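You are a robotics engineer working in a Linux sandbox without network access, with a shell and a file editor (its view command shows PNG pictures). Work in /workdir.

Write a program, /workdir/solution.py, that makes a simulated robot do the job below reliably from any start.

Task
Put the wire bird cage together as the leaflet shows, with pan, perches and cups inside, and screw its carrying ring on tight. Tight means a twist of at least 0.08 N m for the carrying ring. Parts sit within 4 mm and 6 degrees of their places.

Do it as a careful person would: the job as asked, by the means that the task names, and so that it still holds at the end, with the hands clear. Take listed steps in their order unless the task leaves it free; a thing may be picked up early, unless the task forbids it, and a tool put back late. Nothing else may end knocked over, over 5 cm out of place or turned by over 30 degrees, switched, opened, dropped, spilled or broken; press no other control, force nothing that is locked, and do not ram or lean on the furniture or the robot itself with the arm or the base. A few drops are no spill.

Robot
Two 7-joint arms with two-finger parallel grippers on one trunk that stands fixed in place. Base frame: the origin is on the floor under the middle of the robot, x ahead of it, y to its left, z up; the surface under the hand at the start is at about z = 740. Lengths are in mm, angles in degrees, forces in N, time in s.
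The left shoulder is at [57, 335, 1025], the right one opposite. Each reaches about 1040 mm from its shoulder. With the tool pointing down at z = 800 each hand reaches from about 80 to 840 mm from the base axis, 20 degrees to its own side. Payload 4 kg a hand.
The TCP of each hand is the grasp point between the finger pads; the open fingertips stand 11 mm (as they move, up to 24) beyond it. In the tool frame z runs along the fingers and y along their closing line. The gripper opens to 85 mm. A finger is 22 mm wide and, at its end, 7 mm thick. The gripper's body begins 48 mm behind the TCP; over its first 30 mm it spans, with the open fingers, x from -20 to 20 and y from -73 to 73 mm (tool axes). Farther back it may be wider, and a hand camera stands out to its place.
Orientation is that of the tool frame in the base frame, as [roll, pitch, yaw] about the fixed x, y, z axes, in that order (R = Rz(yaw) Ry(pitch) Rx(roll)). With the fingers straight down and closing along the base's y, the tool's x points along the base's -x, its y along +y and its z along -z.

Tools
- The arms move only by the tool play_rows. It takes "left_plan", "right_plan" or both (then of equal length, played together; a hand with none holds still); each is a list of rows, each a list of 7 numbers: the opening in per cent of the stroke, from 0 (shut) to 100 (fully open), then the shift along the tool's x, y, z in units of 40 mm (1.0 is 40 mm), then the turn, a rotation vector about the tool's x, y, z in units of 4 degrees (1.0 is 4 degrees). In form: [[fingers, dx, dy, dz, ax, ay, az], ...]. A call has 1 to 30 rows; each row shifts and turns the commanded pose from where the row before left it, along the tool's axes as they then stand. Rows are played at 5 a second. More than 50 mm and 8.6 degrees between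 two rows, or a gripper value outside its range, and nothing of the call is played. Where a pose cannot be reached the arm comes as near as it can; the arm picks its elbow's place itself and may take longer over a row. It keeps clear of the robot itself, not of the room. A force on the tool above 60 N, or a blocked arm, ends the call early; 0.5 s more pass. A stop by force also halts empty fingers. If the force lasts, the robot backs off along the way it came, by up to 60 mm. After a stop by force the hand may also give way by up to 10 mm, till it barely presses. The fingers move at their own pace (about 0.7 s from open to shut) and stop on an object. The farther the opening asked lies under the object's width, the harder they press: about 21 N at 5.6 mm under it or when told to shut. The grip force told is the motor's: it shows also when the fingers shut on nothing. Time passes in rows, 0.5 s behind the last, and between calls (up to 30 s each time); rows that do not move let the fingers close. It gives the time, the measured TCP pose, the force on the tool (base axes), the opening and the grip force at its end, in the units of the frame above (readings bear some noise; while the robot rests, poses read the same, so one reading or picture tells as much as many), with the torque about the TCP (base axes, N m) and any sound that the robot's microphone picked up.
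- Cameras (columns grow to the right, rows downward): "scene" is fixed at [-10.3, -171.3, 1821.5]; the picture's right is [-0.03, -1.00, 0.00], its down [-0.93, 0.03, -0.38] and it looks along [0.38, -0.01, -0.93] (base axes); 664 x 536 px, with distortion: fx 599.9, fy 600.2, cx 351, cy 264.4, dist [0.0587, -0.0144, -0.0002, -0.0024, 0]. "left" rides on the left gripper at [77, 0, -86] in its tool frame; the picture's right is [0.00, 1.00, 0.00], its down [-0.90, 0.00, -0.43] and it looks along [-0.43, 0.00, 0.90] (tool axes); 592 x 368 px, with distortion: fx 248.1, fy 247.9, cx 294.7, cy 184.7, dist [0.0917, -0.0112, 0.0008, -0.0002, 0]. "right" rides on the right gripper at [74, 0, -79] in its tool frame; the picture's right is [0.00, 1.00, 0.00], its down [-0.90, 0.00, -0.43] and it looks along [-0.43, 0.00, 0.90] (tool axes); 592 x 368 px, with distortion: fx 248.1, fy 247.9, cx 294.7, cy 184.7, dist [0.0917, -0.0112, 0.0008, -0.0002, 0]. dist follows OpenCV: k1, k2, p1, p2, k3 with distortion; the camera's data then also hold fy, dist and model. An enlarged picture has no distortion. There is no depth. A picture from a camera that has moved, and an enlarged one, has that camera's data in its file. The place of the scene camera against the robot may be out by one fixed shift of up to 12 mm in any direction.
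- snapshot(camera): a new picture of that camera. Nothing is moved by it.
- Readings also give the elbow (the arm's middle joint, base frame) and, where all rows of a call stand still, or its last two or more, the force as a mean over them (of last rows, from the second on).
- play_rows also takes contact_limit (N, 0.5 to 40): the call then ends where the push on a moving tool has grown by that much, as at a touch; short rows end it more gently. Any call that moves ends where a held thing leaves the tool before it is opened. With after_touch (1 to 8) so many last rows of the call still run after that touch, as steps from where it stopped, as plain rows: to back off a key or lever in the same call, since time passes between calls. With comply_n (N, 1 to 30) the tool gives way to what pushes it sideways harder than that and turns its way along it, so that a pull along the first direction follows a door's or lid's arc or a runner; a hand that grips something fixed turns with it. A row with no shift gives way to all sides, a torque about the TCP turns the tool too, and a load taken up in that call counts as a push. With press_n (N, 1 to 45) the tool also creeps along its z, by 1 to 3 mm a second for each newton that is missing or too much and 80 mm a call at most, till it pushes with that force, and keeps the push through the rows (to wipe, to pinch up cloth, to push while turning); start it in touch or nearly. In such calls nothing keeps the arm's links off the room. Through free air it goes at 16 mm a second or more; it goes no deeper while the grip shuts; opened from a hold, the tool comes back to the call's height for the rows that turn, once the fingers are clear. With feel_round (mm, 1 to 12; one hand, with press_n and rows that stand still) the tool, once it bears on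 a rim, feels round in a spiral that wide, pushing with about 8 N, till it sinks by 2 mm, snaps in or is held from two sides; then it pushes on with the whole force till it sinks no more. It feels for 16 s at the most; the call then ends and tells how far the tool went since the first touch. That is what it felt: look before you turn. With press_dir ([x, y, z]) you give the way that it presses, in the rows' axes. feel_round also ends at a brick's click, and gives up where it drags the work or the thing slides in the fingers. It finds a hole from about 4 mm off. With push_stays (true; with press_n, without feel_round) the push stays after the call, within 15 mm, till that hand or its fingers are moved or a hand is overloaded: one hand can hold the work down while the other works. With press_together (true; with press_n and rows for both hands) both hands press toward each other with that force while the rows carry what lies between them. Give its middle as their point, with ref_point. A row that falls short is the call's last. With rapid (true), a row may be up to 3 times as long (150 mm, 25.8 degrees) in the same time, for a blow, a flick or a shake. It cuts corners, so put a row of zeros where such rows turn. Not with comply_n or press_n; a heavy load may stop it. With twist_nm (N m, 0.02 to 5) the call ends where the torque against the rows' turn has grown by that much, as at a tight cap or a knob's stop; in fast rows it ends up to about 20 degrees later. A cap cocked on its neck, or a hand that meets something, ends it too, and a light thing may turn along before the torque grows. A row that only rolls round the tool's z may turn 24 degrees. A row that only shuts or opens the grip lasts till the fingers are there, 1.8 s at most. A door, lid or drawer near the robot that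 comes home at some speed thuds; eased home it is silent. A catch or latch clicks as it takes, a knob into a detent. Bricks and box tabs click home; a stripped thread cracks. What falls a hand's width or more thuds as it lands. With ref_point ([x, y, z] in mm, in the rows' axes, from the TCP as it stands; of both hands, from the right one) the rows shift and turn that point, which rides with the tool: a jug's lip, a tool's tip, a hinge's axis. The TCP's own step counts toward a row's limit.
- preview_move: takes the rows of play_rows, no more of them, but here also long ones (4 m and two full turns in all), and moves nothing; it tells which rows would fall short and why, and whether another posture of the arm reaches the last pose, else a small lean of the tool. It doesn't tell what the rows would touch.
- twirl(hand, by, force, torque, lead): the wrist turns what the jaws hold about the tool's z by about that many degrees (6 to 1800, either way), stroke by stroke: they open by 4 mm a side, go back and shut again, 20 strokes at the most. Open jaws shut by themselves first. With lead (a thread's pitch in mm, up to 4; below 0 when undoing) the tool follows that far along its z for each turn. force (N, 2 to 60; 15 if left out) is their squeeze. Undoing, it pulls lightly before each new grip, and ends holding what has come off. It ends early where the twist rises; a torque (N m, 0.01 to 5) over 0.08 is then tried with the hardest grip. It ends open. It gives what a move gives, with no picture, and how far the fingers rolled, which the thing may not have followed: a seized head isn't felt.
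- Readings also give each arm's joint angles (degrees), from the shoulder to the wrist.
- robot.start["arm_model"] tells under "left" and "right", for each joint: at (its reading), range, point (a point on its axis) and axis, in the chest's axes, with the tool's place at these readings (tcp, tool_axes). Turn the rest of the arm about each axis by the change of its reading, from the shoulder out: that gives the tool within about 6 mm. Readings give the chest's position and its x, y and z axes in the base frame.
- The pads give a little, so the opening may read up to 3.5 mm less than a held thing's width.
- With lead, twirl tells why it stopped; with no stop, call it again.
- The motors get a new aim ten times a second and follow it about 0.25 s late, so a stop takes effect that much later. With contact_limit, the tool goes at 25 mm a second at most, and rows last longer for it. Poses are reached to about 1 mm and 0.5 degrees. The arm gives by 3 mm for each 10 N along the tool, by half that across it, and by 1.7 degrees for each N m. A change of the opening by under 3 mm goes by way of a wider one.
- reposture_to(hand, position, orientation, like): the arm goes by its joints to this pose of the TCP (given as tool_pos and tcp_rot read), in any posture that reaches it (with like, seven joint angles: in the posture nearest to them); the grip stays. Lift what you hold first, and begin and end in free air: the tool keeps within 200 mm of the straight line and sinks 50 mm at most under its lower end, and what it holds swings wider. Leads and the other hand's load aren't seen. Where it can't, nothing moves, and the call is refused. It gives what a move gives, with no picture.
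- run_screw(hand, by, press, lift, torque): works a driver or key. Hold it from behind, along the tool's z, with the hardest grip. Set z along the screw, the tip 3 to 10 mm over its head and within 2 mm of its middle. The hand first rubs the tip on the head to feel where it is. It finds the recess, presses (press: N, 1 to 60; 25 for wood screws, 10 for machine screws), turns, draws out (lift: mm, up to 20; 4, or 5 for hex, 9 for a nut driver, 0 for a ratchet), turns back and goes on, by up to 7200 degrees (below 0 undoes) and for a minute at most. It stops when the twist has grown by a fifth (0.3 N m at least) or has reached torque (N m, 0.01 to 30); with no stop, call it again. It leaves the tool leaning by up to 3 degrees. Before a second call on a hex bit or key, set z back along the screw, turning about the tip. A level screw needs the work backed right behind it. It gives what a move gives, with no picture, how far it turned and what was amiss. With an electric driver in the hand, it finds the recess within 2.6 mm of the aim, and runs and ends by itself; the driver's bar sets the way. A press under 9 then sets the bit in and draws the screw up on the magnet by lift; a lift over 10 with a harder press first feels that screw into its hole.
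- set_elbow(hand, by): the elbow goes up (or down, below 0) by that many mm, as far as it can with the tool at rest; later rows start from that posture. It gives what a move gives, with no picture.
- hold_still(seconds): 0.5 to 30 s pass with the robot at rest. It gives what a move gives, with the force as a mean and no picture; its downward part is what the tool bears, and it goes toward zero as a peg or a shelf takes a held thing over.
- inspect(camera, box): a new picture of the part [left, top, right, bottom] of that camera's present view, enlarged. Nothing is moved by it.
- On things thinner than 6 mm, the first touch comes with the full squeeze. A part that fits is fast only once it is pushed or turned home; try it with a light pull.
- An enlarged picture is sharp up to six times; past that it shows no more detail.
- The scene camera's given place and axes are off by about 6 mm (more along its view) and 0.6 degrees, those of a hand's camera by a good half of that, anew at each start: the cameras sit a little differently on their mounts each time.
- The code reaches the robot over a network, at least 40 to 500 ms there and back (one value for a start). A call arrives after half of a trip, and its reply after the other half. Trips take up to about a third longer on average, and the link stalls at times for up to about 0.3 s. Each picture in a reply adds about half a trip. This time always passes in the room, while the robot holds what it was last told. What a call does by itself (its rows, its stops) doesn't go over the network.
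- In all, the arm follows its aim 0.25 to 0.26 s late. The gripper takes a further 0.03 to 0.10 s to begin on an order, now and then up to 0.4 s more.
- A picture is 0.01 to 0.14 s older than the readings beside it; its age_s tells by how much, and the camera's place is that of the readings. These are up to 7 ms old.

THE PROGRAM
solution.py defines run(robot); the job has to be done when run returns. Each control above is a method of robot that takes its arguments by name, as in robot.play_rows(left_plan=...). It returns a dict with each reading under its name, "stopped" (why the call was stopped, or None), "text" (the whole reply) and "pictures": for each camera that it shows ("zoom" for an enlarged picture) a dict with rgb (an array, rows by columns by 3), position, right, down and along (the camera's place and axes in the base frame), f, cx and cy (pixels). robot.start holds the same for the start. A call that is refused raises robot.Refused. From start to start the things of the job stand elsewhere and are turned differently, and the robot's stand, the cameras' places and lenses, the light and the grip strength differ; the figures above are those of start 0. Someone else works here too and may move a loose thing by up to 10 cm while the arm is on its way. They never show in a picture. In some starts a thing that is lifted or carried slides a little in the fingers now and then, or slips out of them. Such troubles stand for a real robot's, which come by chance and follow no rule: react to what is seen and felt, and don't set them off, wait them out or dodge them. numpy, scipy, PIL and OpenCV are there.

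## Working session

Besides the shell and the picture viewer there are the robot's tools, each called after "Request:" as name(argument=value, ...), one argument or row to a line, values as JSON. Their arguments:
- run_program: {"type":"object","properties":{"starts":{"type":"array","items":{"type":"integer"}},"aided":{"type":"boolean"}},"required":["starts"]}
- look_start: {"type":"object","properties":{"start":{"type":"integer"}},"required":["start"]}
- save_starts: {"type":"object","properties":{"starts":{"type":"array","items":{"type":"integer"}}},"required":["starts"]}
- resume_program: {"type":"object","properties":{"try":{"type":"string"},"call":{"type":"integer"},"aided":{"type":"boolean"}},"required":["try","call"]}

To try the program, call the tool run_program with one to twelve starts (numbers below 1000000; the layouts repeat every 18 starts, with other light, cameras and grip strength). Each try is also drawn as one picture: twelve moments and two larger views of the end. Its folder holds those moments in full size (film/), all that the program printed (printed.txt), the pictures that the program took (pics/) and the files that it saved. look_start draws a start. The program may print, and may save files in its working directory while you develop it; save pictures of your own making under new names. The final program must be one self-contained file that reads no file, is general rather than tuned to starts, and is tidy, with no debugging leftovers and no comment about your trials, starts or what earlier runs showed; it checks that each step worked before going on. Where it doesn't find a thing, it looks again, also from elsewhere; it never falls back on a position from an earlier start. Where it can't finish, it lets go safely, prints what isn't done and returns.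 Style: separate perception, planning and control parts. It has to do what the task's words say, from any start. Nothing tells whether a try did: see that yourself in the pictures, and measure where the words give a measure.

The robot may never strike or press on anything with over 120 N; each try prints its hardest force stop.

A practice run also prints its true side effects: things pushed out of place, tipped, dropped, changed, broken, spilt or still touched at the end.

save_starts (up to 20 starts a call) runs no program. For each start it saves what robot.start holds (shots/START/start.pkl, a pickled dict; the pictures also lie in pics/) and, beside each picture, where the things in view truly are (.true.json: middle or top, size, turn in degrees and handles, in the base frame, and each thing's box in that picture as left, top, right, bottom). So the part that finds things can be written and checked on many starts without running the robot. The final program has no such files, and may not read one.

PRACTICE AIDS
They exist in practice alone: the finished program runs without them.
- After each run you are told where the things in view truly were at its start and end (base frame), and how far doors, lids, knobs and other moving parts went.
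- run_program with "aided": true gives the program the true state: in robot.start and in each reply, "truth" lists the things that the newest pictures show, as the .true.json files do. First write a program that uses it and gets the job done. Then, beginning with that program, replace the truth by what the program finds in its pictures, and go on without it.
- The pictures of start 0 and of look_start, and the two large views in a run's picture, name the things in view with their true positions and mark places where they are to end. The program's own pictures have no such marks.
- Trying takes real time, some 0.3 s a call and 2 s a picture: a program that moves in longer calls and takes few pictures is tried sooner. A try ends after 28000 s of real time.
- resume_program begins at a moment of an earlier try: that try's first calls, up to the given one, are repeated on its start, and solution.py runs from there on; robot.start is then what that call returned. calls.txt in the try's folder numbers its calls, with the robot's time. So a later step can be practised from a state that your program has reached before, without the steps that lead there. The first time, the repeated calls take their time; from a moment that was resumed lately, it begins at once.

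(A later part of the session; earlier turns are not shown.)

```bash
cd /workdir; cat src/c_fitting.py src/d_spotting.py
```

```text
# ----------------------------------------------------------------------------
# Perception: fitting a shape's outline to pictures
# ----------------------------------------------------------------------------

class View:
    """A picture without distortion and the frame of its camera (x right, y down, z ahead).

    `screens` are the (pose, shape) pairs of the hands, which hide what lies behind them.
    """

    def __init__(self, picture, pose, screens=()):
        self.rgb, self.focal = picture["rgb"], picture["f"]
        self.centre = np.array([picture["cx"], picture["cy"]]) - 0.5
        self.size = np.array(self.rgb.shape[1::-1])
        self.pose, self.eye, self.screens = pose, pose[:3, 3], list(screens)

    @cached_property
    def smooth(self):
        return cv2.GaussianBlur(self.rgb.astype(np.float32), (0, 0), 0.8)

    def project(self, points):
        """Pixels and depths of points."""
        local = carry(inverse(self.pose), points)
        depth = np.maximum(local[..., 2], 1e-3)
        return local[..., :2] / depth[..., None] * self.focal + self.centre, depth

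    def ray(self, pixels):
        flat = (np.asarray(pixels, float) - self.centre) / self.focal
        return unit(np.concatenate([flat, np.ones_like(flat[..., :1])], -1) @ self.pose[:3, :3].T)

    def at_height(self, pixels, height):
        ray = self.ray(pixels)
        return self.eye + ray * (height - self.eye[2]) / np.minimum(ray[..., 2:], -1e-3)

    def shows(self, points, others=()):
        """Which points are inside the picture and hidden neither by a hand nor by `others`."""
        pixels, depth = self.project(points)
        seen = (depth > 30) & np.all((pixels > 3) & (pixels < self.size - 4), axis=-1)
        for pose, shape in [*self.screens, *others]:
            back = inverse(pose)
            seen[seen] = ~shape.hides(carry(back, points[seen]), carry(back, self.eye))
        return seen


class Trace:
    """The outline of a shape at a pose in one view, with the edge strength across it."""

    MOST_POINTS = 600

    def __init__(self, view, shape, pose, others=()):
        self.view = view
        eye = carry(inverse(pose), view.eye)
        spacing = np.clip(4 * np.linalg.norm(eye - shape.middle) / view.focal, 0.5, 5)
        points, tangents, radii = shape.outline(eye, spacing)
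        pixels, depth = view.project(carry(pose, points))
        run = view.project(carry(pose, points + 0.2 * tangents))[0] - pixels
        broadside = np.linalg.norm(run, axis=1) * depth / view.focal > 0.04
        keep = np.flatnonzero(view.shows(carry(pose, points), others) & broadside)
        if len(keep) > self.MOST_POINTS:
            keep = keep[np.linspace(0, len(keep) - 1, self.MOST_POINTS).astype(int)]
        self.points, self.pixels, self.along = points[keep], pixels[keep], unit(run[keep])
        self.across = self.along[:, ::-1] * [1, -1]
        self.scale = view.focal / depth[keep]
        self.half_width = radii[keep] * self.scale
        self.trust, self.found = np.zeros(len(keep)), self.pixels

    def __len__(self):
        return len(self.points)

    def strength(self, reach):
        """Edge strength (0 to 1) at whole-pixel offsets from -reach to reach across each point."""
        wire = np.where(self.half_width > 0, np.hypot(self.half_width, 0.8), 0)[:, None]

        def slope(offsets):
            rise = 0
            for along, side in itertools.product((-1.5, 0, 1.5), (-1, 1)):
                at = (self.pixels[:, None] + (offsets + 0.7 * side)[..., None] * self.across[:, None]
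                      + along * self.along[:, None]).astype(np.float32)
                rise = rise + side * cv2.remap(self.view.smooth, at[..., 0], at[..., 1], cv2.INTER_LINEAR,
                                               borderMode=cv2.BORDER_REPLICATE)
            return np.linalg.norm(rise, axis=-1) / 3

        offsets = np.arange(-reach, reach + 1.0)
        value = slope(offsets - wire)
        if wire.any():
            value = np.sqrt(value * slope(offsets + wire))
        return value / (value + 25)

    def match(self, tolerance):
        """Finds the best edge within about `tolerance` mm of each point."""
        spread = np.maximum(tolerance * self.scale, 1.0)
        reach = int(np.ceil(2 * spread.max())) + 1
        value = self.strength(reach)
        left, middle, right = value[:, :-2], value[:, 1:-1], value[:, 2:]
        offsets = np.arange(1 - reach, reach) + 0.5 * (right - left) / np.maximum(2 * middle - left - right, 1e-6)
        peak = (middle >= left) & (middle > right) & (middle > 0.2)
        merit = np.where(peak, middle * np.exp(-0.5 * np.minimum((offsets / spread[:, None]) ** 2, 50)), 0)
        rows, best = np.arange(len(self)), merit.argmax(1)
        self.trust = np.where(merit[rows, best] > 0.02, middle[rows, best], 0)
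        self.found = self.pixels + np.where(self.trust > 0, offsets[rows, best], 0)[:, None] * self.across

    def misfit(self, pose):
        """How far (px) each point lies from its matched edge at that pose."""
        return ((self.view.project(carry(pose, self.points))[0] - self.found) * self.across).sum(1)

    def on_edge(self, pose):
        return (self.trust > 0) & (abs(self.misfit(pose)) < np.maximum(0.45 * self.scale, 0.9))

    def rates(self, pose):
        """Pixels across the outline for a small twist of the shape."""
        relative = inverse(self.view.pose) @ pose
        local = carry(relative, self.points)
        flat = local[:, :2] / local[:, 2:]
        pull = np.c_[self.across, -(self.across * flat).sum(1)] * self.view.focal / local[:, 2:] @ relative[:3, :3]
        return np.c_[pull, np.radians(np.cross(self.points, pull))]


@dataclass
class Fit:
    """Where a shape was found. `quality` is the share of its outline that lies on edges."""
    pose: np.ndarray
    quality: float = 0.0
    traces: list = field(default_factory=list)


def leeway(spread, about=SAME):
    """The twists by which a shape may be off: `spread` (three shifts, three turns) in its frame `about`."""
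    axes = about[:3, :3]
    swing = np.radians(np.cross(about[:3, 3], axes.T).T)
    return np.block([[axes, swing], [np.zeros((3, 3)), axes]]) * np.maximum(spread, 1e-3)


def trace_all(views, shape, pose, others=()):
    traces = (Trace(view, shape, pose, others) for view in views)
    return [trace for trace in traces if len(trace) >= 8]


def search(traces, pose, play):
    """The pose with the strongest outline within the leeway `play` of the given one."""
    random = np.random.default_rng(0)
    rates = [trace.rates(pose) @ play for trace in traces]
    reaches = [int(np.clip(2.5 * np.linalg.norm(rate, axis=1).max(), 4, 150)) for rate in rates]
    profiles = [trace.strength(reach).astype(np.float32) for trace, reach in zip(traces, reaches)]
    profiles = [profile - cv2.blur(profile, (41, 1)) * 0.7 for profile in profiles]
    in_mm = np.vstack([rate / trace.scale[:, None] for rate, trace in zip(rates, traces)])
    stiffness = in_mm.T @ in_mm / len(in_mm)
    tries = np.vstack([np.zeros(6), random.normal(size=(2000, 6))])
    for blur in np.geomspace(max(0.22 * np.sqrt(np.trace(stiffness)), 0.3), 0.2, 7):
        score = -0.003 * (tries ** 2).sum(1)
        for trace, rate, reach, profile in zip(traces, rates, reaches, profiles):
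            soft = cv2.GaussianBlur(profile, (0, 1), max(blur * np.median(trace.scale), 0.5))
            rows = np.arange(0, len(trace), 2)
            columns = np.clip(np.rint(tries @ rate[rows].T).astype(int) + reach, 0, 2 * reach)
            score = score + soft[rows, columns].sum(1) * 2 / len(in_mm)
        best = tries[np.argsort(-score)[:80]]
        jitter = np.linalg.cholesky(np.linalg.inv(stiffness / blur ** 2 + 4 * np.eye(6)))
        tries = np.vstack([best, np.repeat(best, 8, 0) + 0.6 * random.normal(size=(640, 6)) @ jitter.T])
    return pose @ from_twist(play @ best[0])


def adjust(traces, pose, guess, play, tolerance):
    """Robust least squares on matched traces, held loosely to the guess."""
    for softening in (2, 1, 1):
        normal, pull = np.eye(6), -np.linalg.solve(play, to_twist(inverse(guess) @ pose))
        for trace in traces:
            misfit, rate = trace.misfit(pose), trace.rates(pose) @ play
            outlying = misfit / np.maximum(0.5 * tolerance * trace.scale, 0.6) / softening
            weight = trace.trust / (0.25 + (0.15 * trace.scale) ** 2) / (1 + outlying ** 2) * min(1, 150 / len(trace))
            normal = normal + rate.T @ (rate * weight[:, None])
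            pull = pull - rate.T @ (misfit * weight)
        pose = pose @ from_twist(play @ np.linalg.solve(normal, pull))
    return pose


def locate(views, shape, guess, play, others=()):
    """Finds a shape within the leeway `play` of a guess. `others` are (pose, shape) pairs that may hide it."""
    pose = guess
    for share in (1, 0.3):
        traces = trace_all(views, shape, pose, others)
        if not traces:
            return Fit(guess)
        pose = search(traces, pose, play * share)
    for tolerance in (0.8, 0.5, 0.35):
        traces = trace_all(views, shape, pose, others)
        if not traces:
            return Fit(guess)
        for trace in traces:
            trace.match(tolerance)
        pose = adjust(traces, pose, guess, play, tolerance)
    return Fit(pose, np.concatenate([trace.on_edge(pose) for trace in traces]).mean(), traces)



# ----------------------------------------------------------------------------
# Perception: spotting a shape anywhere on the table
# ----------------------------------------------------------------------------

BEARINGS, STRETCHES = 8, 8
SIGHTLINES = unit([way for way in itertools.product(range(-2, 3), repeat=3) if max(map(abs, way)) == 2])
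SMALL = 50.0    # things within this radius show as round spots
FLAT = 15.0     # things may lie on what is lower than this


@lru_cache(maxsize=None)
def sketch(shape, sightline, count=72):
    """Columns of `count` points of a shape's outline and then of their directions, as seen along a sightline."""
    eye = shape.middle + 450 * SIGHTLINES[sightline]
    points, tangents, _ = shape.outline(eye, (shape.high - shape.low).max() / 100, roughly=True)
    keep = np.flatnonzero(abs(tangents @ SIGHTLINES[sightline]) < 0.95)
    keep = keep[np.linspace(0, len(keep) - 1, count).astype(int)]
    return np.vstack([points[keep], tangents[keep]]).T.astype(np.float32)


class EdgeMap:
    """The edges of a view by direction, without those of the hands and of the `known` (pose, shape) pairs."""

    def __init__(self, view, known, table):
        self.view, self.scale, self.levels = view, view.focal / (1.1 * (view.eye[2] - table)), {}
        across, down = (cv2.Sobel(view.smooth, -1, *order, scale=1 / 8) for order in ((1, 0), (0, 1)))
        doubled = ((across + 1j * down) ** 2).sum(-1)
        slope = np.sqrt(abs(doubled))
        strength = slope ** 2 / (slope ** 2 + (3 + 0.05 * cv2.blur(view.smooth.mean(-1), (25, 25))) ** 2)
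        self.open = np.zeros(strength.shape, np.uint8)
        self.open[2:-2, 2:-2] = 1
        solids = [(pose, solid) for pose, shape in view.screens for solid in shape.boxes]
        solids += [(pose, solid) for pose, shape in known for solid in shape.bulk
                   if solid[1, 2] > FLAT or lean(pose) > 20]
        for pose, (low, high) in solids:
            pixels, depth = view.project(carry(pose, list(itertools.product(*zip(low - 2, high + 2)))))
            if depth.min() > 5:
                cv2.fillConvexPoly(self.open, cv2.convexHull(pixels.astype(np.int32)), 0)
        self.planes = [self.open * strength * np.maximum(-np.cos(np.angle(doubled) - 2 * np.pi * k / BEARINGS), 0) ** 2
                       for k in range(BEARINGS)]

    def level(self, tolerance):
        """How much more than by chance there is an edge within `tolerance` mm of each pixel."""
        if tolerance not in self.levels:
            size, wide = 2 * round(tolerance * self.scale) + 1, (round((8 * tolerance + 20) * self.scale),) * 2
            share = cv2.blur(self.open.astype(np.float32), wide) + 1e-3
            near = (self.open * cv2.blur(cv2.dilate(plane.astype(np.float32), np.ones((size, size))), (3, 3))
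                    for plane in self.planes)
            self.levels[tolerance] = np.array([self.open * (plane - cv2.blur(plane, wide) / share) for plane in near])
        return self.levels[tolerance]

    def roundness(self, points):
        """For each point, how well edges of all directions gather about it, and whether it is in view."""
        pixels, _ = self.view.project(points)
        column, row = np.clip(pixels + 0.5, 0, self.view.size - 1).astype(int).T
        return np.array([np.sort(self.level(16)[:, row, column], axis=0)[:3].mean(0), self.open[row, column]])

    def tally(self, shape, poses, tolerance):
        """For each pose and stretch of the shape's outline, its support and the share of it that is in view."""
        view, result = self.view, np.zeros((2, len(poses), STRETCHES), np.float32)
        middles = poses[:, :3, :3] @ shape.middle + poses[:, :3, 3]
        pixels, depth = view.project(middles)
        border = 0.7 * shape.radius * self.scale
        inside = np.flatnonzero(np.all((pixels > -border) & (pixels < view.size + border), axis=1) & (depth > 100))
        outward = np.einsum("ni,nij->nj", view.eye - middles[inside], poses[inside, :3, :3])
        sightlines = (outward @ SIGHTLINES.T).argmax(1)
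        for sightline in np.unique(sightlines):
            rows = inside[sightlines == sightline]
            relative = (inverse(view.pose) @ poses[rows]).astype(np.float32)
            points, tangents = np.split(relative[:, :3, :3] @ sketch(shape, sightline), 2, axis=2)
            points = points + relative[:, :3, 3:]
            flat = points[:, :2] / np.maximum(points[:, 2:], 1)
            run = tangents[:, :2] - flat * tangents[:, 2:]
            bearing = np.rint(np.arctan2(run[:, 1], run[:, 0]) * (BEARINGS / np.pi)).astype(int) % BEARINGS
            column, row = (np.clip(flat[:, k] * view.focal + float(view.centre[k] + 0.5), 0, view.size[k] - 1)
                           .astype(int) for k in (0, 1))
            for total, values in zip(result, (self.level(tolerance)[bearing, row, column], self.open[row, column])):
                total[rows] = values.reshape(len(rows), STRETCHES, -1).mean(2)
        return result


def wall_rests(shape):
    """Flat on its back, or propped up by its fittings."""
    propped = np.degrees(np.arctan2(shape.high[1] - WIRE, shape.fittings.middle[2]))
    return [(LYING, 360), (turn(X, propped - 90), 360)]


# The ways in which a shape may be tipped on the table, each with the yaw after which it looks the same again.
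RESTS = {BASE: [(SAME, 180)], ROOF: [(SAME, 180)], PAN: [(SAME, 180)], RACK: [(SAME, 360)],
         LEAFLET: [(turn(Z, -135), 90)], PERCH: [(LYING, 180)],
         CUP: [(SAME, 1), (turn(X, 65), 360), (LYING, 360)],
         RING: [(SAME, 180), (turn(X, 106), 360), (turn(Y, 79), 360)],
         **{wall: wall_rests(wall) for wall in (LONG_WALL, RINGED_WALL, DOOR_WALL)}}


def lowest(shape, pose):
    """The height of a shape's lowest point."""
    return min([*(carry(pose, shape.lines[:, :3])[:, 2] - shape.lines[:, 6]), *carry(pose, shape.boxes)[..., 2].flat])


def resting(pose, aside, height, tilt, yaw):
    """The leeway of a thing that rests at about that pose."""
    return leeway((aside, aside, height, tilt, tilt, yaw), frame(pose[:3, :3].T))


def roughly(shape, pose):
    """The leeway of a thing whose place is known to a few mm."""
    tilt = 3 if lean(pose) > 20 else 2 if shape is ROOF or shape.fittings else 0.3
    return resting(pose, 3, 3, tilt, max(np.degrees(3 / shape.radius), 2))


def distinct(shape, poses, scores, spacing, count):
    """Indices of the best poses that put the shape's corners `spacing` apart."""
    order = np.argsort(-scores)[:200 * count]
    corners = poses[order, :3, :3] @ shape.corners.T + poses[order, :3, 3:]
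    chosen, left = [], np.ones(len(order), bool)
    while left.any() and len(chosen) < count:
        best = left.argmax()
        chosen.append(order[best])
        left &= np.linalg.norm(corners - corners[best], axis=1).mean(1) > spacing
    return chosen


def spot(views, shape, area, heights, known, count=1):
    """The likeliest poses of a shape that rests within an area (two corners) and between two heights."""
    maps = [EdgeMap(view, known, heights[0]) for view in views]
    step, random = np.clip(shape.radius / 9, 7, 22), np.random.default_rng(0)
    ways = np.array([turn(Z, yaw) @ shift(*-carry(tipped, shape.middle)[:2], -lowest(shape, tipped)) @ tipped
                     for tipped, period in RESTS[shape]
                     for yaw in np.arange(0, period, np.degrees(1.3 * step / shape.radius))], np.float32)

    def poses_of(tries):
        """From rows of x, y, z, more yaw and the number of a way of lying."""
        poses = ways[tries[:, 4].astype(int)]
        flat = (poses[:, 0] + 1j * poses[:, 1]) * np.exp(1j * tries[:, 3:4])
        poses[:, 0], poses[:, 1] = flat.real, flat.imag
        poses[:, :3, 3] += tries[:, :3]
        return poses

    def roundness(places):
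        support, seen = sum(edges.roundness(places + 18 * Z) for edges in maps)
        return support / (seen + 0.5)

    def scores(tries, tolerance):
        poses = poses_of(tries)
        support, seen = sum(edges.tally(shape, poses, tolerance) for edges in maps)
        stretches = support / (seen + 1.0)
        merit = stretches.mean(1) - 0.6 * stretches.std(1)
        return merit + 0.3 * roundness(tries[:, :3]) if shape.radius < SMALL else merit

    grid = np.meshgrid(*(np.arange(*ends, step) for ends in np.transpose(area)), np.mean(heights))
    places = np.stack(grid, -1).reshape(-1, 3)
    if shape.radius < SMALL:
        places = places[np.argsort(-roundness(places))[:600]]
    tries = np.array([(*place, 0, way) for place in places for way in range(len(ways))], np.float32)
    tries = tries[distinct(shape, poses_of(tries), scores(tries, 0.7 * step), 2 * step, 120)]
    for tolerance in step * np.repeat([0.45, 0.25, 0.12], 2):
        near = np.repeat(tries[:, None], 50, 1)
        near[:, 1:] += random.normal(size=near[:, 1:].shape) * tolerance * [1, 1, 1, 1 / shape.radius, 0]
        near[..., 2] = np.clip(near[..., 2], *heights)
        merit = scores(near.reshape(-1, 5), tolerance).reshape(len(tries), -1)
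        tries = near[np.arange(len(near)), merit.argmax(1)]
        tries = tries[distinct(shape, poses_of(tries), merit.max(1), step, max(count, int(0.7 * len(tries))))]
    poses = poses_of(tries[:count]).astype(float)
    return [frame(Rotation.from_matrix(pose[:3, :3]).as_matrix(), pose[:3, 3]) for pose in poses]


def recognise(views, shape, guesses, others):
    """The best fit of a shape near any of the guesses. A wall is also tried a bar further on and the other way round."""
    def near(guess):
        return locate(views, shape, guess, roughly(shape, guess), others)

    fit = max(map(near, guesses), key=lambda fit: fit.quality)
    if shape.fittings:
        for way in (-BAR_PITCH, BAR_PITCH):
            while (further := near(fit.pose @ shift(way))).quality > fit.quality + 0.02:
                fit = further
        front, back = (locate(views, shape.fittings, fit.pose @ turn(Z, yaw), leeway([0.4] * 3 + [0.1] * 3), others)
                       for yaw in (0, 180))
        if back.quality > front.quality + 0.15:
            fit.pose = fit.pose @ turn(Z, 180)
        if max(front.quality, back.quality) < 0.4:
            fit.quality = 0
    return fit
```

```bash
cd /workdir; cat src/e_planning.py src/f_control.py
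```

```text
# ----------------------------------------------------------------------------
# Planning: what an arm reaches, and free ways for a hand
# ----------------------------------------------------------------------------

DOWN = frame(np.diag([-1.0, 1.0, -1.0]))
LINK_RADIUS = 50.0
MARGIN = 20.0


class Reach:
    """An arm seen as shoulder, elbow and wrist."""

    def __init__(self, model, chest):
        points = carry(chest, model["point"])
        self.shoulder = points[1]
        self.upper, self.fore = np.linalg.norm(points[3] - points[1]), np.linalg.norm(points[5] - points[3])
        self.hand = np.linalg.norm(carry(chest, model["tcp"]) - points[5])
        tool = chest[:3, :3] @ np.array(model["tool_axes"]).T
        self.roll_sign = np.sign(tool[:, 2] @ chest[:3, :3] @ model["axis"][6])
        self.roll_zero = model["at"][6] + self.roll_sign * heading((points[5] - points[3]) @ tool)
        self.most_bend, self.most_roll = model["range"][5][1], model["range"][6][1]

    def joints(self, pose, raised=Z):
        """The elbow and the wrist, with the elbow swung toward `raised`."""
        wrist = carry(pose, [0, 0, -self.hand])
        span = np.linalg.norm(wrist - self.shoulder)
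        line = (wrist - self.shoulder) / span
        along = min((self.upper ** 2 - self.fore ** 2 + span ** 2) / (2 * span), self.upper)
        aside = unit(raised - line * (raised @ line)) * np.sqrt(self.upper ** 2 - along ** 2)
        return self.shoulder + along * line + aside, wrist

    def roll(self, pose, raised=Z):
        """The angle of the last joint."""
        elbow, wrist = self.joints(pose, raised)
        return wrapped(self.roll_zero - self.roll_sign * heading((wrist - elbow) @ pose[:3, :3]))

    def strain(self, pose):
        """0 for an easy pose, about 1 near a joint's limit and infinite beyond."""
        elbow, wrist = self.joints(pose)
        span, full = np.linalg.norm(wrist - self.shoulder), self.upper + self.fore
        bend = angle_between(wrist - elbow, pose[:3, 2])
        excess = np.array([(span - 0.85 * full) / (0.125 * full), (0.48 * full - span) / (0.13 * full),
                           (bend - self.most_bend + 22) / 18, (35 - bend) / 23, (230 - wrist[0]) / 150])
        return np.inf if excess.max() > 1 else (np.maximum(excess, 0) ** 2).sum()

    def effort(self, pose):
        """The strain, and more where the last joint nears the end of its range."""
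        return self.strain(pose) + max(abs(self.roll(pose)) - 135, 0) / 30


def between(start, end, shares, whole_turns=0):
    """Poses on the way: the tool's axis swings straight over while the tool rolls about it."""
    swing = unit(np.cross(start[:3, 2], end[:3, 2])) * angle_between(start[:3, 2], end[:3, 2])
    roll = heading(end[:3, 0] @ (turn(swing, 1) @ start)[:3, :3]) + 360 * whole_turns
    return [frame((turn(swing, share) @ start @ turn(Z, roll * share))[:3, :3],
                  start[:3, 3] + share * (end[:3, 3] - start[:3, 3])) for share in shares]


def stride(start, end, whole_turns=0, step=45.0, angle=8.0):
    """Poses a row apart from `start` to `end`, setting off and arriving gently."""
    distance, turned = apart(start, between(start, end, [0.05], whole_turns)[0])
    rows = 20 * max(distance / step, turned / angle)
    for count in itertools.count(1):
        ramp = np.arange(1.0, count + 1)
        lengths = np.minimum(np.minimum(ramp, ramp[::-1]) ** 1.5 / 5, 1)
        if lengths.sum() >= rows:
            return between(start, end, np.cumsum(lengths) / lengths.sum(), whole_turns)


def limb(start, end):
    """An arm's link as an obstacle."""
    along = unit(end - start)
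    across = unit(np.cross(along, Z + 0.01 * Y))
    return (frame(np.c_[across, np.cross(along, across), along], start),
            Shape(boxes=[centred(LINK_RADIUS, LINK_RADIUS, (0, np.linalg.norm(end - start)))]))


def clearance(points, obstacles, table, enough=60.0):
    """The least distance, up to `enough`, from points to the table and to (pose, shape) obstacles."""
    least = min(points[:, 2].min() - table, enough)
    for pose, shape in obstacles:
        local = carry(inverse(pose), points)
        near = np.all((local > shape.low - enough) & (local < shape.high + enough), axis=1)
        if near.any():
            least = min(least, shape.distance(local[near]))
    return least


class Mover:
    """A hand with its load among obstacles. `skin` holds their outer points in the tool frame."""

    def __init__(self, reach, skin, obstacles, table):
        self.reach, self.skin, self.obstacles, self.table = reach, skin, obstacles, table

    def room(self, pose):
        forearm = np.linspace(*self.reach.joints(pose), 8)
        return min(clearance(carry(pose, self.skin), self.obstacles, self.table),
                   clearance(forearm, self.obstacles, self.table, 60 + LINK_RADIUS) - LINK_RADIUS)

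    def turns(self, start, end, raised, roll):
        """The whole turns to add on the way so that the last joint, now at `roll`, stays within its range."""
        def final_roll(turns):
            poses = between(start, end, np.linspace(0, 1, 13), turns)
            rolls = np.unwrap([roll, *(self.reach.roll(pose, raised) for pose in poses)], period=360)
            return abs(rolls[-1]) + 0.1 * abs(rolls[-1] - rolls[0])
        return min((0, -1, 1), key=final_roll)

    def escape(self, pose):
        """The nearest pose with the full margin that a straight move reaches from `pose`."""
        ways = sorted(itertools.product((0, -25, 25), (0, -25, 25), (0, 30, 80, 150)), key=np.linalg.norm)
        poses = (shift(*way) @ pose for way in ways)
        return next((end for end in poses if self.room(end) > MARGIN and self.passes(pose, end, 0)), pose)

    def stopovers(self, pose):
        """Free poses near `pose`, above it and nearer to the arm's easy reach."""
        pose = self.escape(pose)
        easy = self.reach.shoulder + (330, -np.sign(self.reach.shoulder[1]) * 100, 0)
        inward = unit((easy - pose[:3, 3]) * (1, 1, 0))
        poses = (shift(*(inward * back + Z * rise)) @ pose
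                 for rise, back in itertools.product((0, 30, 70, 130, 200, 280), (0, 60, 140, 240)))
        most_roll = max(abs(self.reach.roll(pose)) + 5, 160)
        return [pose for pose in poses if np.isfinite(self.reach.strain(pose))
                and abs(self.reach.roll(pose)) < most_roll and self.room(pose) > MARGIN]

    def passes(self, start, end, turns):
        """Whether a leg is in reach and keeps its margin, which may be less near a tight end."""
        poses = stride(start, end, turns, 30, 10)
        if not all(np.isfinite(self.reach.strain(pose)) for pose in poses[1:]):
            return False
        ends = [(pose[:3, 3], self.room(pose) - 1.5) for pose in (start, end)]
        return all(self.room(pose) > min(MARGIN, *(room + 0.1 * np.linalg.norm(pose[:3, 3] - at) for at, room in ends))
                   for pose in poses[::2] + poses[1::2])

    def way(self, start, goal, raised, roll):
        """Legs (end pose, whole turns) of the quickest free way from `start` to `goal`, or None."""
        turns = self.turns(start, goal, raised, roll)
        if self.passes(start, goal, turns):
            return [(goal, turns)]
        outward, inward = [start, *self.stopovers(start)], [*self.stopovers(goal), goal]
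        poses = outward + inward
        places, late = np.array([pose[:3, 3] for pose in poses]), np.arange(len(poses)) >= len(outward)
        turning = len(stride(start, frame(goal[:3, :3], start[:3, 3]), turns))
        lengths = np.linalg.norm(places[:, None] - places, axis=-1) / 45
        costs = 3 + 0.3 * lengths + np.maximum(lengths, turning * (late[:, None] != late))
        costs[late[:, None] & ~late] = 0
        free = {}
        while len(free) < 400:
            previous = dijkstra(costs, indices=0, return_predecessors=True)[1]
            if previous[-1] < 0:
                break
            path = [len(poses) - 1]
            while path[0]:
                path.insert(0, previous[path[0]])
            legs = [(a, b, turns * int(late[a] != late[b])) for a, b in zip(path, path[1:])]
            for a, b, leg_turns in legs:
                if (a, b) not in free:
                    free[a, b] = self.passes(poses[a], poses[b], leg_turns)
                costs[a, b] *= free[a, b]
            if all(free[a, b] for a, b, _ in legs):
                return [(poses[b], leg_turns) for _, b, leg_turns in legs]
        return None


def gaze(mount, target, bearing, elevation, distance):
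    """The tool pose whose camera looks at `target` from that direction, with the fingers above its line of sight."""
    outward = shift(*target) @ turn(Z, bearing) @ turn(Y, -elevation) @ shift(distance)
    return outward @ frame(np.c_[-Y, Z, -X]) @ inverse(mount)


# ----------------------------------------------------------------------------
# Planning: how each kind of part is held and set in
# ----------------------------------------------------------------------------

ROOF_SEAT = shift(z=POST_TOP - 8)


@dataclass(eq=False)
class Grip:
    """A way of holding a part."""
    pose: np.ndarray        # of the tool, in the part's frame
    width: float            # of the part between the fingers
    opening: float          # of the fingers on their way to and from the part
    price: float = 0.0
    aside: float = 0.0      # how far the hand steps aside so as not to see the part edge-on
    aloft: bool = False     # whether the part can leave it only for the other hand


@dataclass(eq=False)
class Recipe:
    """Poses are in the part's frame, seats in the base's."""
    shape: Shape
    places: list            # for each place in the cage, the seats that fill it
    stances: list           # turns that leave the part looking the same
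    grips: list             # those that set it in
    entry: float            # height over the seat at which the cage begins to guide the part
    spots: list             # the points that have to be lined up
    slack: tuple            # how the part may sit askew in the fingers
    play: float             # how closely it has to be lined up
    watched: bool = False   # whether the other hand's camera has to guide it
    holds: list = ()        # the grips that take it from where none of the others can


def spins(count):
    return [turn(Z, 360 * k / count) for k in range(count)]


def pinch(point, width, depth, *turns):
    """The tool pose whose fingertips reach `depth` past a point: from above, unless it is turned."""
    return np.linalg.multi_dot([shift(*point), *turns, DOWN, shift(z=depth - fingertip(width))])


def wall_seat(quarter):
    return turn(Z, 90 * quarter) @ shift(0, -WALL_AT[1 - quarter % 2], FLOOR_Z)


def wall_recipe(shape, quarters):
    """A wall is held by its top. One hand may take it for the other by a corner or, if it lies, by three bars."""
    half, span = shape.high[0] - WIRE, 2 * (BAR_PITCH + BAR)
    grips = [Grip(pinch((0, 0, WALL_HEIGHT - 6), 2.8, 15.3, flip, turn(Y, tilt)), 2.8, 28, tilt / 100, 55)
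             for flip in spins(2) for tilt in (0, 15, 30, 45)]
    holds = [Grip(pinch((0, 0, 62), span, 0.5, turn(X, side), turn(Z, yaw)), span, span + 5, aloft=True)
             for side in (-90, 90) for yaw in (-90, 90)]
    holds += [Grip(pinch(carry(flip, (half - 4, 0, WALL_HEIGHT - 6)), 2.8, 15.3, flip, turn(Y, tilt)), 2.8, 28, 0, 55, True)
              for flip in spins(2) for tilt in (45, 60)]
    return Recipe(shape, [[wall_seat(quarter)] for quarter in quarters], [SAME], grips, POST_TOP - FLOOR_Z,
                  [(-half, 0, 0), (half, 0, 0)], (2.5, 2, 2.5, 1.5, 2, 0.7), 0.75, True, holds)


def cup_recipe(ringed_seat):
    """A cup is held by its band; one that lies or stands far off is first set down with a slanted grip."""
    places = [[ringed_seat @ shift(x, HOLDER_Y, HOLDER_Z + 1 - CUP_STEP) @ turn(Z, yaw) for yaw in (90, -90)]
              for x in (-HOLDER_X, HOLDER_X)]
    band, width = (0, 0, (CUP_STEP + CUP_HEIGHT) / 2), 2 * CUP_RADIUS
    holds = [Grip(pinch(band, width, 6, turn(Y, tilt)), width, 56, abs(tilt) / 100) for tilt in (-45, -30, 0, 30, 45, 60)]
    return Recipe(CUP, places, spins(24), [Grip(pinch(band, width, 4), width, 56)], CUP_STEP, [(0, 0, 0)],
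                  (2, 0.7, 2, 1, 3, 0), 0.9, holds=holds)


def pan_recipe():
    grips = [Grip(pinch((0, PAN_HALF[1] - 0.5, PAN_HEIGHT), 2.5, 14.3, flip) @ shift(-20), 2.5, 28) for flip in spins(2)]
    return Recipe(PAN, [[shift(z=FLOOR_Z) @ spin for spin in spins(2)]], spins(2), grips, 6,
                  [(-75, -45, PAN_HEIGHT), (75, -45, PAN_HEIGHT)], (2, 2, 2, 2.5, 2, 1), 0.9, True)


def perch_recipe():
    places = [[shift(x, 0, FLOOR_Z + PERCH_Z) @ spin @ LYING for spin in spins(2)] for x in (-HOOK_X, HOOK_X)]
    grips = [Grip(pinch((0, 0, 0), 10, depth, inverse(LYING), turn(Z, 90)), 10, 28, price)
             for depth, price in ((12.4, 0), (4, 2))]
    return Recipe(PERCH, places, [SAME, turn(Y, 180)], grips, POST_TOP - FLOOR_Z - PERCH_Z + 5,
                  [(0, 0, -67), (0, 0, 67)], (2, 0.7, 2, 0.1, 2.5, 0.7), 0.9)


def roof_recipe():
    grips = [Grip(pinch((0, 0, HUB_TOP), 2 * HUB_RADIUS, 17, spin), 2 * HUB_RADIUS, 50) for spin in spins(12)]
    return Recipe(ROOF, [[ROOF_SEAT @ spin for spin in spins(2)]], spins(2), grips, 8,
                  [(-105, -75, 0), (105, 75, 0), (-105, 75, 0), (105, -75, 0)], (2, 0.7, 2, 1, 2, 2), 0.7, True)


def ring_recipe():
    """The ring is held by its loop; one that lies is first taken by its nut or slantwise."""
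    centre, wire, nut = (0, 0, LOOP_Z), 4.4, 2 * NUT_RADIUS
    holds = [Grip(pinch((0, 0, 0.5), nut, 5, spin, turn(Y, 90), flip), nut, 44, 1, aloft=True)
             for spin in spins(4)[:2] for flip in spins(2)]
    holds += [Grip(pinch(centre, wire, 7, turn(Y, tilt)), wire, 36, abs(tilt) / 100) for tilt in (-45, -30, 0, 30, 45, 55)]
    return Recipe(RING, [[ROOF_SEAT @ shift(z=HUB_TOP) @ spin for spin in spins(24)]], spins(2),
                  [Grip(pinch(centre, wire, 16), wire, 36)], STUD_TOP - HUB_TOP, [(0, 0, 0)],
                  (2, 0.5, 1, 0.7, 3, 0.5), 0.7, holds=holds)
# ----------------------------------------------------------------------------
# Control: moving an arm, and looking through its camera
# ----------------------------------------------------------------------------

STIFF = 30.0    # rows that would give way only at this force run straighter than plain ones


class Trouble(Exception):
    """A step did not go as planned."""


class NoWay(Trouble):
    """A hand cannot get to where it is wanted."""


class Lost(Trouble):
    """A thing is not where it was thought to be."""

    def __init__(self, thing, how="is not where it was"):
        super().__init__(f"the {thing.name} {how}")
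        thing.leave()


@dataclass(eq=False)
class Thing:
    """`pose` is None while the thing is carried or lost; `seat` is its frame in the base's once it is fitted."""
    name: str
    shape: Shape
    pose: np.ndarray = None
    seat: np.ndarray = None
    last: np.ndarray = None

    def leave(self):
        """Keeps the pose only as the last one known."""
        if self.pose is not None:
            self.last, self.pose = self.pose, None


def camera_frame(picture):
    return frame(np.c_[picture["right"], picture["down"], picture["along"]], picture["position"])


class Arm:
    """One arm with its gripper and camera. `load` is the held thing and `grip` its pose in the tool frame."""

    def __init__(self, robot, side):
        start = robot.start
        self.robot, self.side, self.other = robot, side, None
        self.reach = Reach(start["arm_model"][side], frame(np.array(start["chest axes"]).T, start["chest position"]))
        self.read(start)
        self.lens = start["pictures"][side]
        stated = inverse(self.pose) @ camera_frame(self.lens)
        self.mount = frame(Rotation.from_matrix(stated[:3, :3]).as_matrix(), stated[:3, 3])
        self.aim, self.opening, self.clear_opening = self.pose, FULL_GAP, 0.0
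        self.load, self.grip, self.load_width = None, SAME, 0.0

    @property
    def held(self):
        """The pose of the load."""
        return self.pose @ self.grip

    def read(self, reply):
        def reading(name):
            return np.array(reply[f"{self.side}_{name}"], float)
        axes = Rotation.from_euler("xyz", reading("tcp_rot"), degrees=True).as_matrix()
        self.pose, self.elbow = frame(axes, reading("tool_pos")), reading("elbow")
        self.force, self.moment, self.gap = reading("wrist_force"), reading("moment"), float(reading("finger_gap"))
        self.joints = reading("joint angles")

    def call(self, control, **arguments):
        try:
            reply = getattr(self.robot, control)(**arguments)
        except self.robot.Refused as refusal:
            raise Trouble(f"{control} was refused: {refusal}") from refusal
        for arm in (self, self.other):
            if f"{arm.side}_tool_pos" in reply:
                arm.read(reply)
        return reply

    def play(self, poses, opening=None, **options):
        """Moves through poses, one a row. Returns why the arm stopped early, or None."""
        self.opening = self.opening if opening is None else float(np.clip(opening, 0, FULL_GAP))
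        steps = (to_twist(inverse(a) @ b) / [40, 40, 40, 4, 4, 4] for a, b in zip([self.aim, *poses], poses))
        rows = [[100 * self.opening / FULL_GAP, *map(float, step)] for step in steps]
        stopped = None
        while rows and not stopped:
            stopped = self.call("play_rows", **{f"{self.side}_plan": rows[:30]}, **options)["stopped"]
            rows = rows[30:]
        distance, angle = apart(self.pose, poses[-1])
        self.aim = self.pose if stopped or distance > 4 or angle > 1.5 else poses[-1]
        for arm in (self, self.other):
            arm.mind_load(stopped or "")
        return stopped

    def mind_load(self, stopped):
        if self.load and (self.gap < 0.4 * self.load_width or f"{self.side} hand): the held thing left" in stopped):
            part, self.load = self.load, None
            part.pose = self.held
            raise Lost(part, "has slipped out of the fingers")

    def grasp(self, part, width):
        """Shuts the fingers on a part of that width."""
        self.fingers(0)
        if abs(self.gap - width) > np.clip(0.15 * width, 1.5, 3.6):
            raise Lost(part, "is not between the fingers")
        self.load, self.grip, self.load_width = part, inverse(self.pose) @ part.pose, self.gap
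        part.leave()

    def release(self, opening):
        self.load = None
        self.fingers(opening)

    def follow(self, legs, opening=None):
        """Moves through free air along legs of (end pose, whole turns)."""
        poses = [self.aim]
        for end, turns in legs:
            if turns or max(apart(poses[-1], end)) > 0.05:
                poses += stride(poses[-1], end, turns)
        stopped = self.play(poses[1:] or poses, opening)
        distance, angle = apart(self.pose, poses[-1])
        if stopped or distance > 12 or angle > 5:
            raise Trouble(f"the {self.side} hand ended {distance:.0f} mm and {angle:.0f} degrees short: {stopped}")

    def go(self, goal, opening=None):
        self.follow([(goal, 0)], opening)

    def nudge(self, goal, points, tolerance):
        """Brings points of the tool frame over their places at `goal`, as near as the arm's finest steps allow."""
        for attempt in range(8):
            errors = carry(goal, points) - carry(self.pose, points)
            turned = apart(self.pose, goal)[1] > 0.8 or abs(errors - errors.mean(0))[:, :2].max() > 0.45
            aside = np.linalg.norm(errors[:, :2], axis=1).max()
            if not turned and aside < tolerance + 0.05 * attempt and abs(errors[:, 2].mean()) < 1:
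                break
            self.aim = self.pose
            self.play(stride(self.pose, goal if turned else shift(*errors.mean(0)) @ self.pose), comply_n=STIFF)

    def slide(self, way, opening=None):
        """Moves straight by `way` at a moderate pace."""
        stopped = self.play(stride(self.aim, shift(*way) @ self.aim, step=25), opening, comply_n=STIFF)
        if stopped:
            raise Trouble(f"the {self.side} hand was stopped: {stopped}")

    def feel(self, way, force):
        """Moves straight by `way` until the push has grown by `force`. Returns whether it touched."""
        shares = np.linspace(0, 1, 2 + int(np.linalg.norm(way) / 6))[1:]
        poses = between(self.aim, shift(*way) @ self.aim, shares)
        return self.play(poses, comply_n=STIFF, contact_limit=force) is not None

    def press(self, force, poses, **options):
        """Pushes straight down with `force` while going through poses."""
        downward = [float(part) for part in -self.pose[2, :3]]
        stopped = self.play(poses, press_n=force, press_dir=downward, **options)
        self.aim = self.pose
        return stopped

    def fingers(self, opening):
        self.play([self.aim], opening)

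    def window(self, points, margin):
        """The box of the camera's picture that holds the points, enlarged six times at most."""
        local = carry(inverse(self.pose @ self.mount), points)
        flat = np.clip(local[:, :2] / np.maximum(local[:, 2:], 20), -1.5, 1.5)
        squared, (k1, k2) = (flat ** 2).sum(1, keepdims=True), self.lens["dist"][:2]
        pixels = flat * (1 + k1 * squared + k2 * squared ** 2) * self.lens["f"] + (self.lens["cx"], self.lens["cy"])
        border = margin * self.lens["f"] / max(local[:, 2].mean(), 20)
        size = np.array(self.lens["rgb"].shape[1::-1])
        low, high = np.clip(pixels.min(0) - border, 0, size), np.clip(pixels.max(0) + border, 0, size)
        half = size / 2 * np.clip(((high - low) / size).max(), 1 / 6, 1)
        middle = np.clip((low + high) / 2, half, size - half)
        return [int(round(edge)) for edge in (*(middle - half), *(middle + half))]

    def look(self, points=None, margin=10):
        """An enlarged view of the points, or the camera's whole view."""
        window = [0, 0, *self.lens["rgb"].shape[1::-1]] if points is None else self.window(points, margin)
        picture = self.call("inspect", camera=self.side, box=window)["pictures"]["zoom"]
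        hands = [(arm.pose, hand_shape(round(arm.gap))) for arm in (self, self.other)]
        return View(picture, self.pose @ self.mount, hands)

    def calibrate(self):
        """Finds how the camera sits on the hand from its view of the open fingers."""
        view = self.look(carry(self.pose, PADS.corners), 5)
        view.screens = []
        play = leeway((2, 2, 2, 0.35, 0.35, 0.35), self.mount)
        for offset in [(0, 0, 0), *itertools.product((-3, 3), (-3, 3), (-3, 3, 8))]:
            fit = locate([view], PADS, self.pose @ shift(*offset), play)
            if fit.quality > 0.85:
                self.mount = inverse(fit.pose) @ view.pose
                return True
        return False

    def skin(self, opening=None):
        """The outer points of the hand and its load, in the tool frame."""
        hand = hand_shape(round(self.gap if opening is None else opening)).skin
        return hand if self.load is None else np.vstack([hand, carry(self.grip, self.load.shape.skin)])

    def obstacles(self, pose=None):
        """The hand and its links, and then its load, as the other arm has to avoid them."""
        pose = self.pose if pose is None else pose
        elbow, wrist = self.reach.joints(pose, self.elbow - self.reach.shoulder)
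        held = [] if self.load is None else [(pose @ self.grip, self.load.shape)]
        return [(pose, hand_shape(round(self.gap))), limb(elbow, wrist), limb(self.reach.shoulder, elbow), *held]
```

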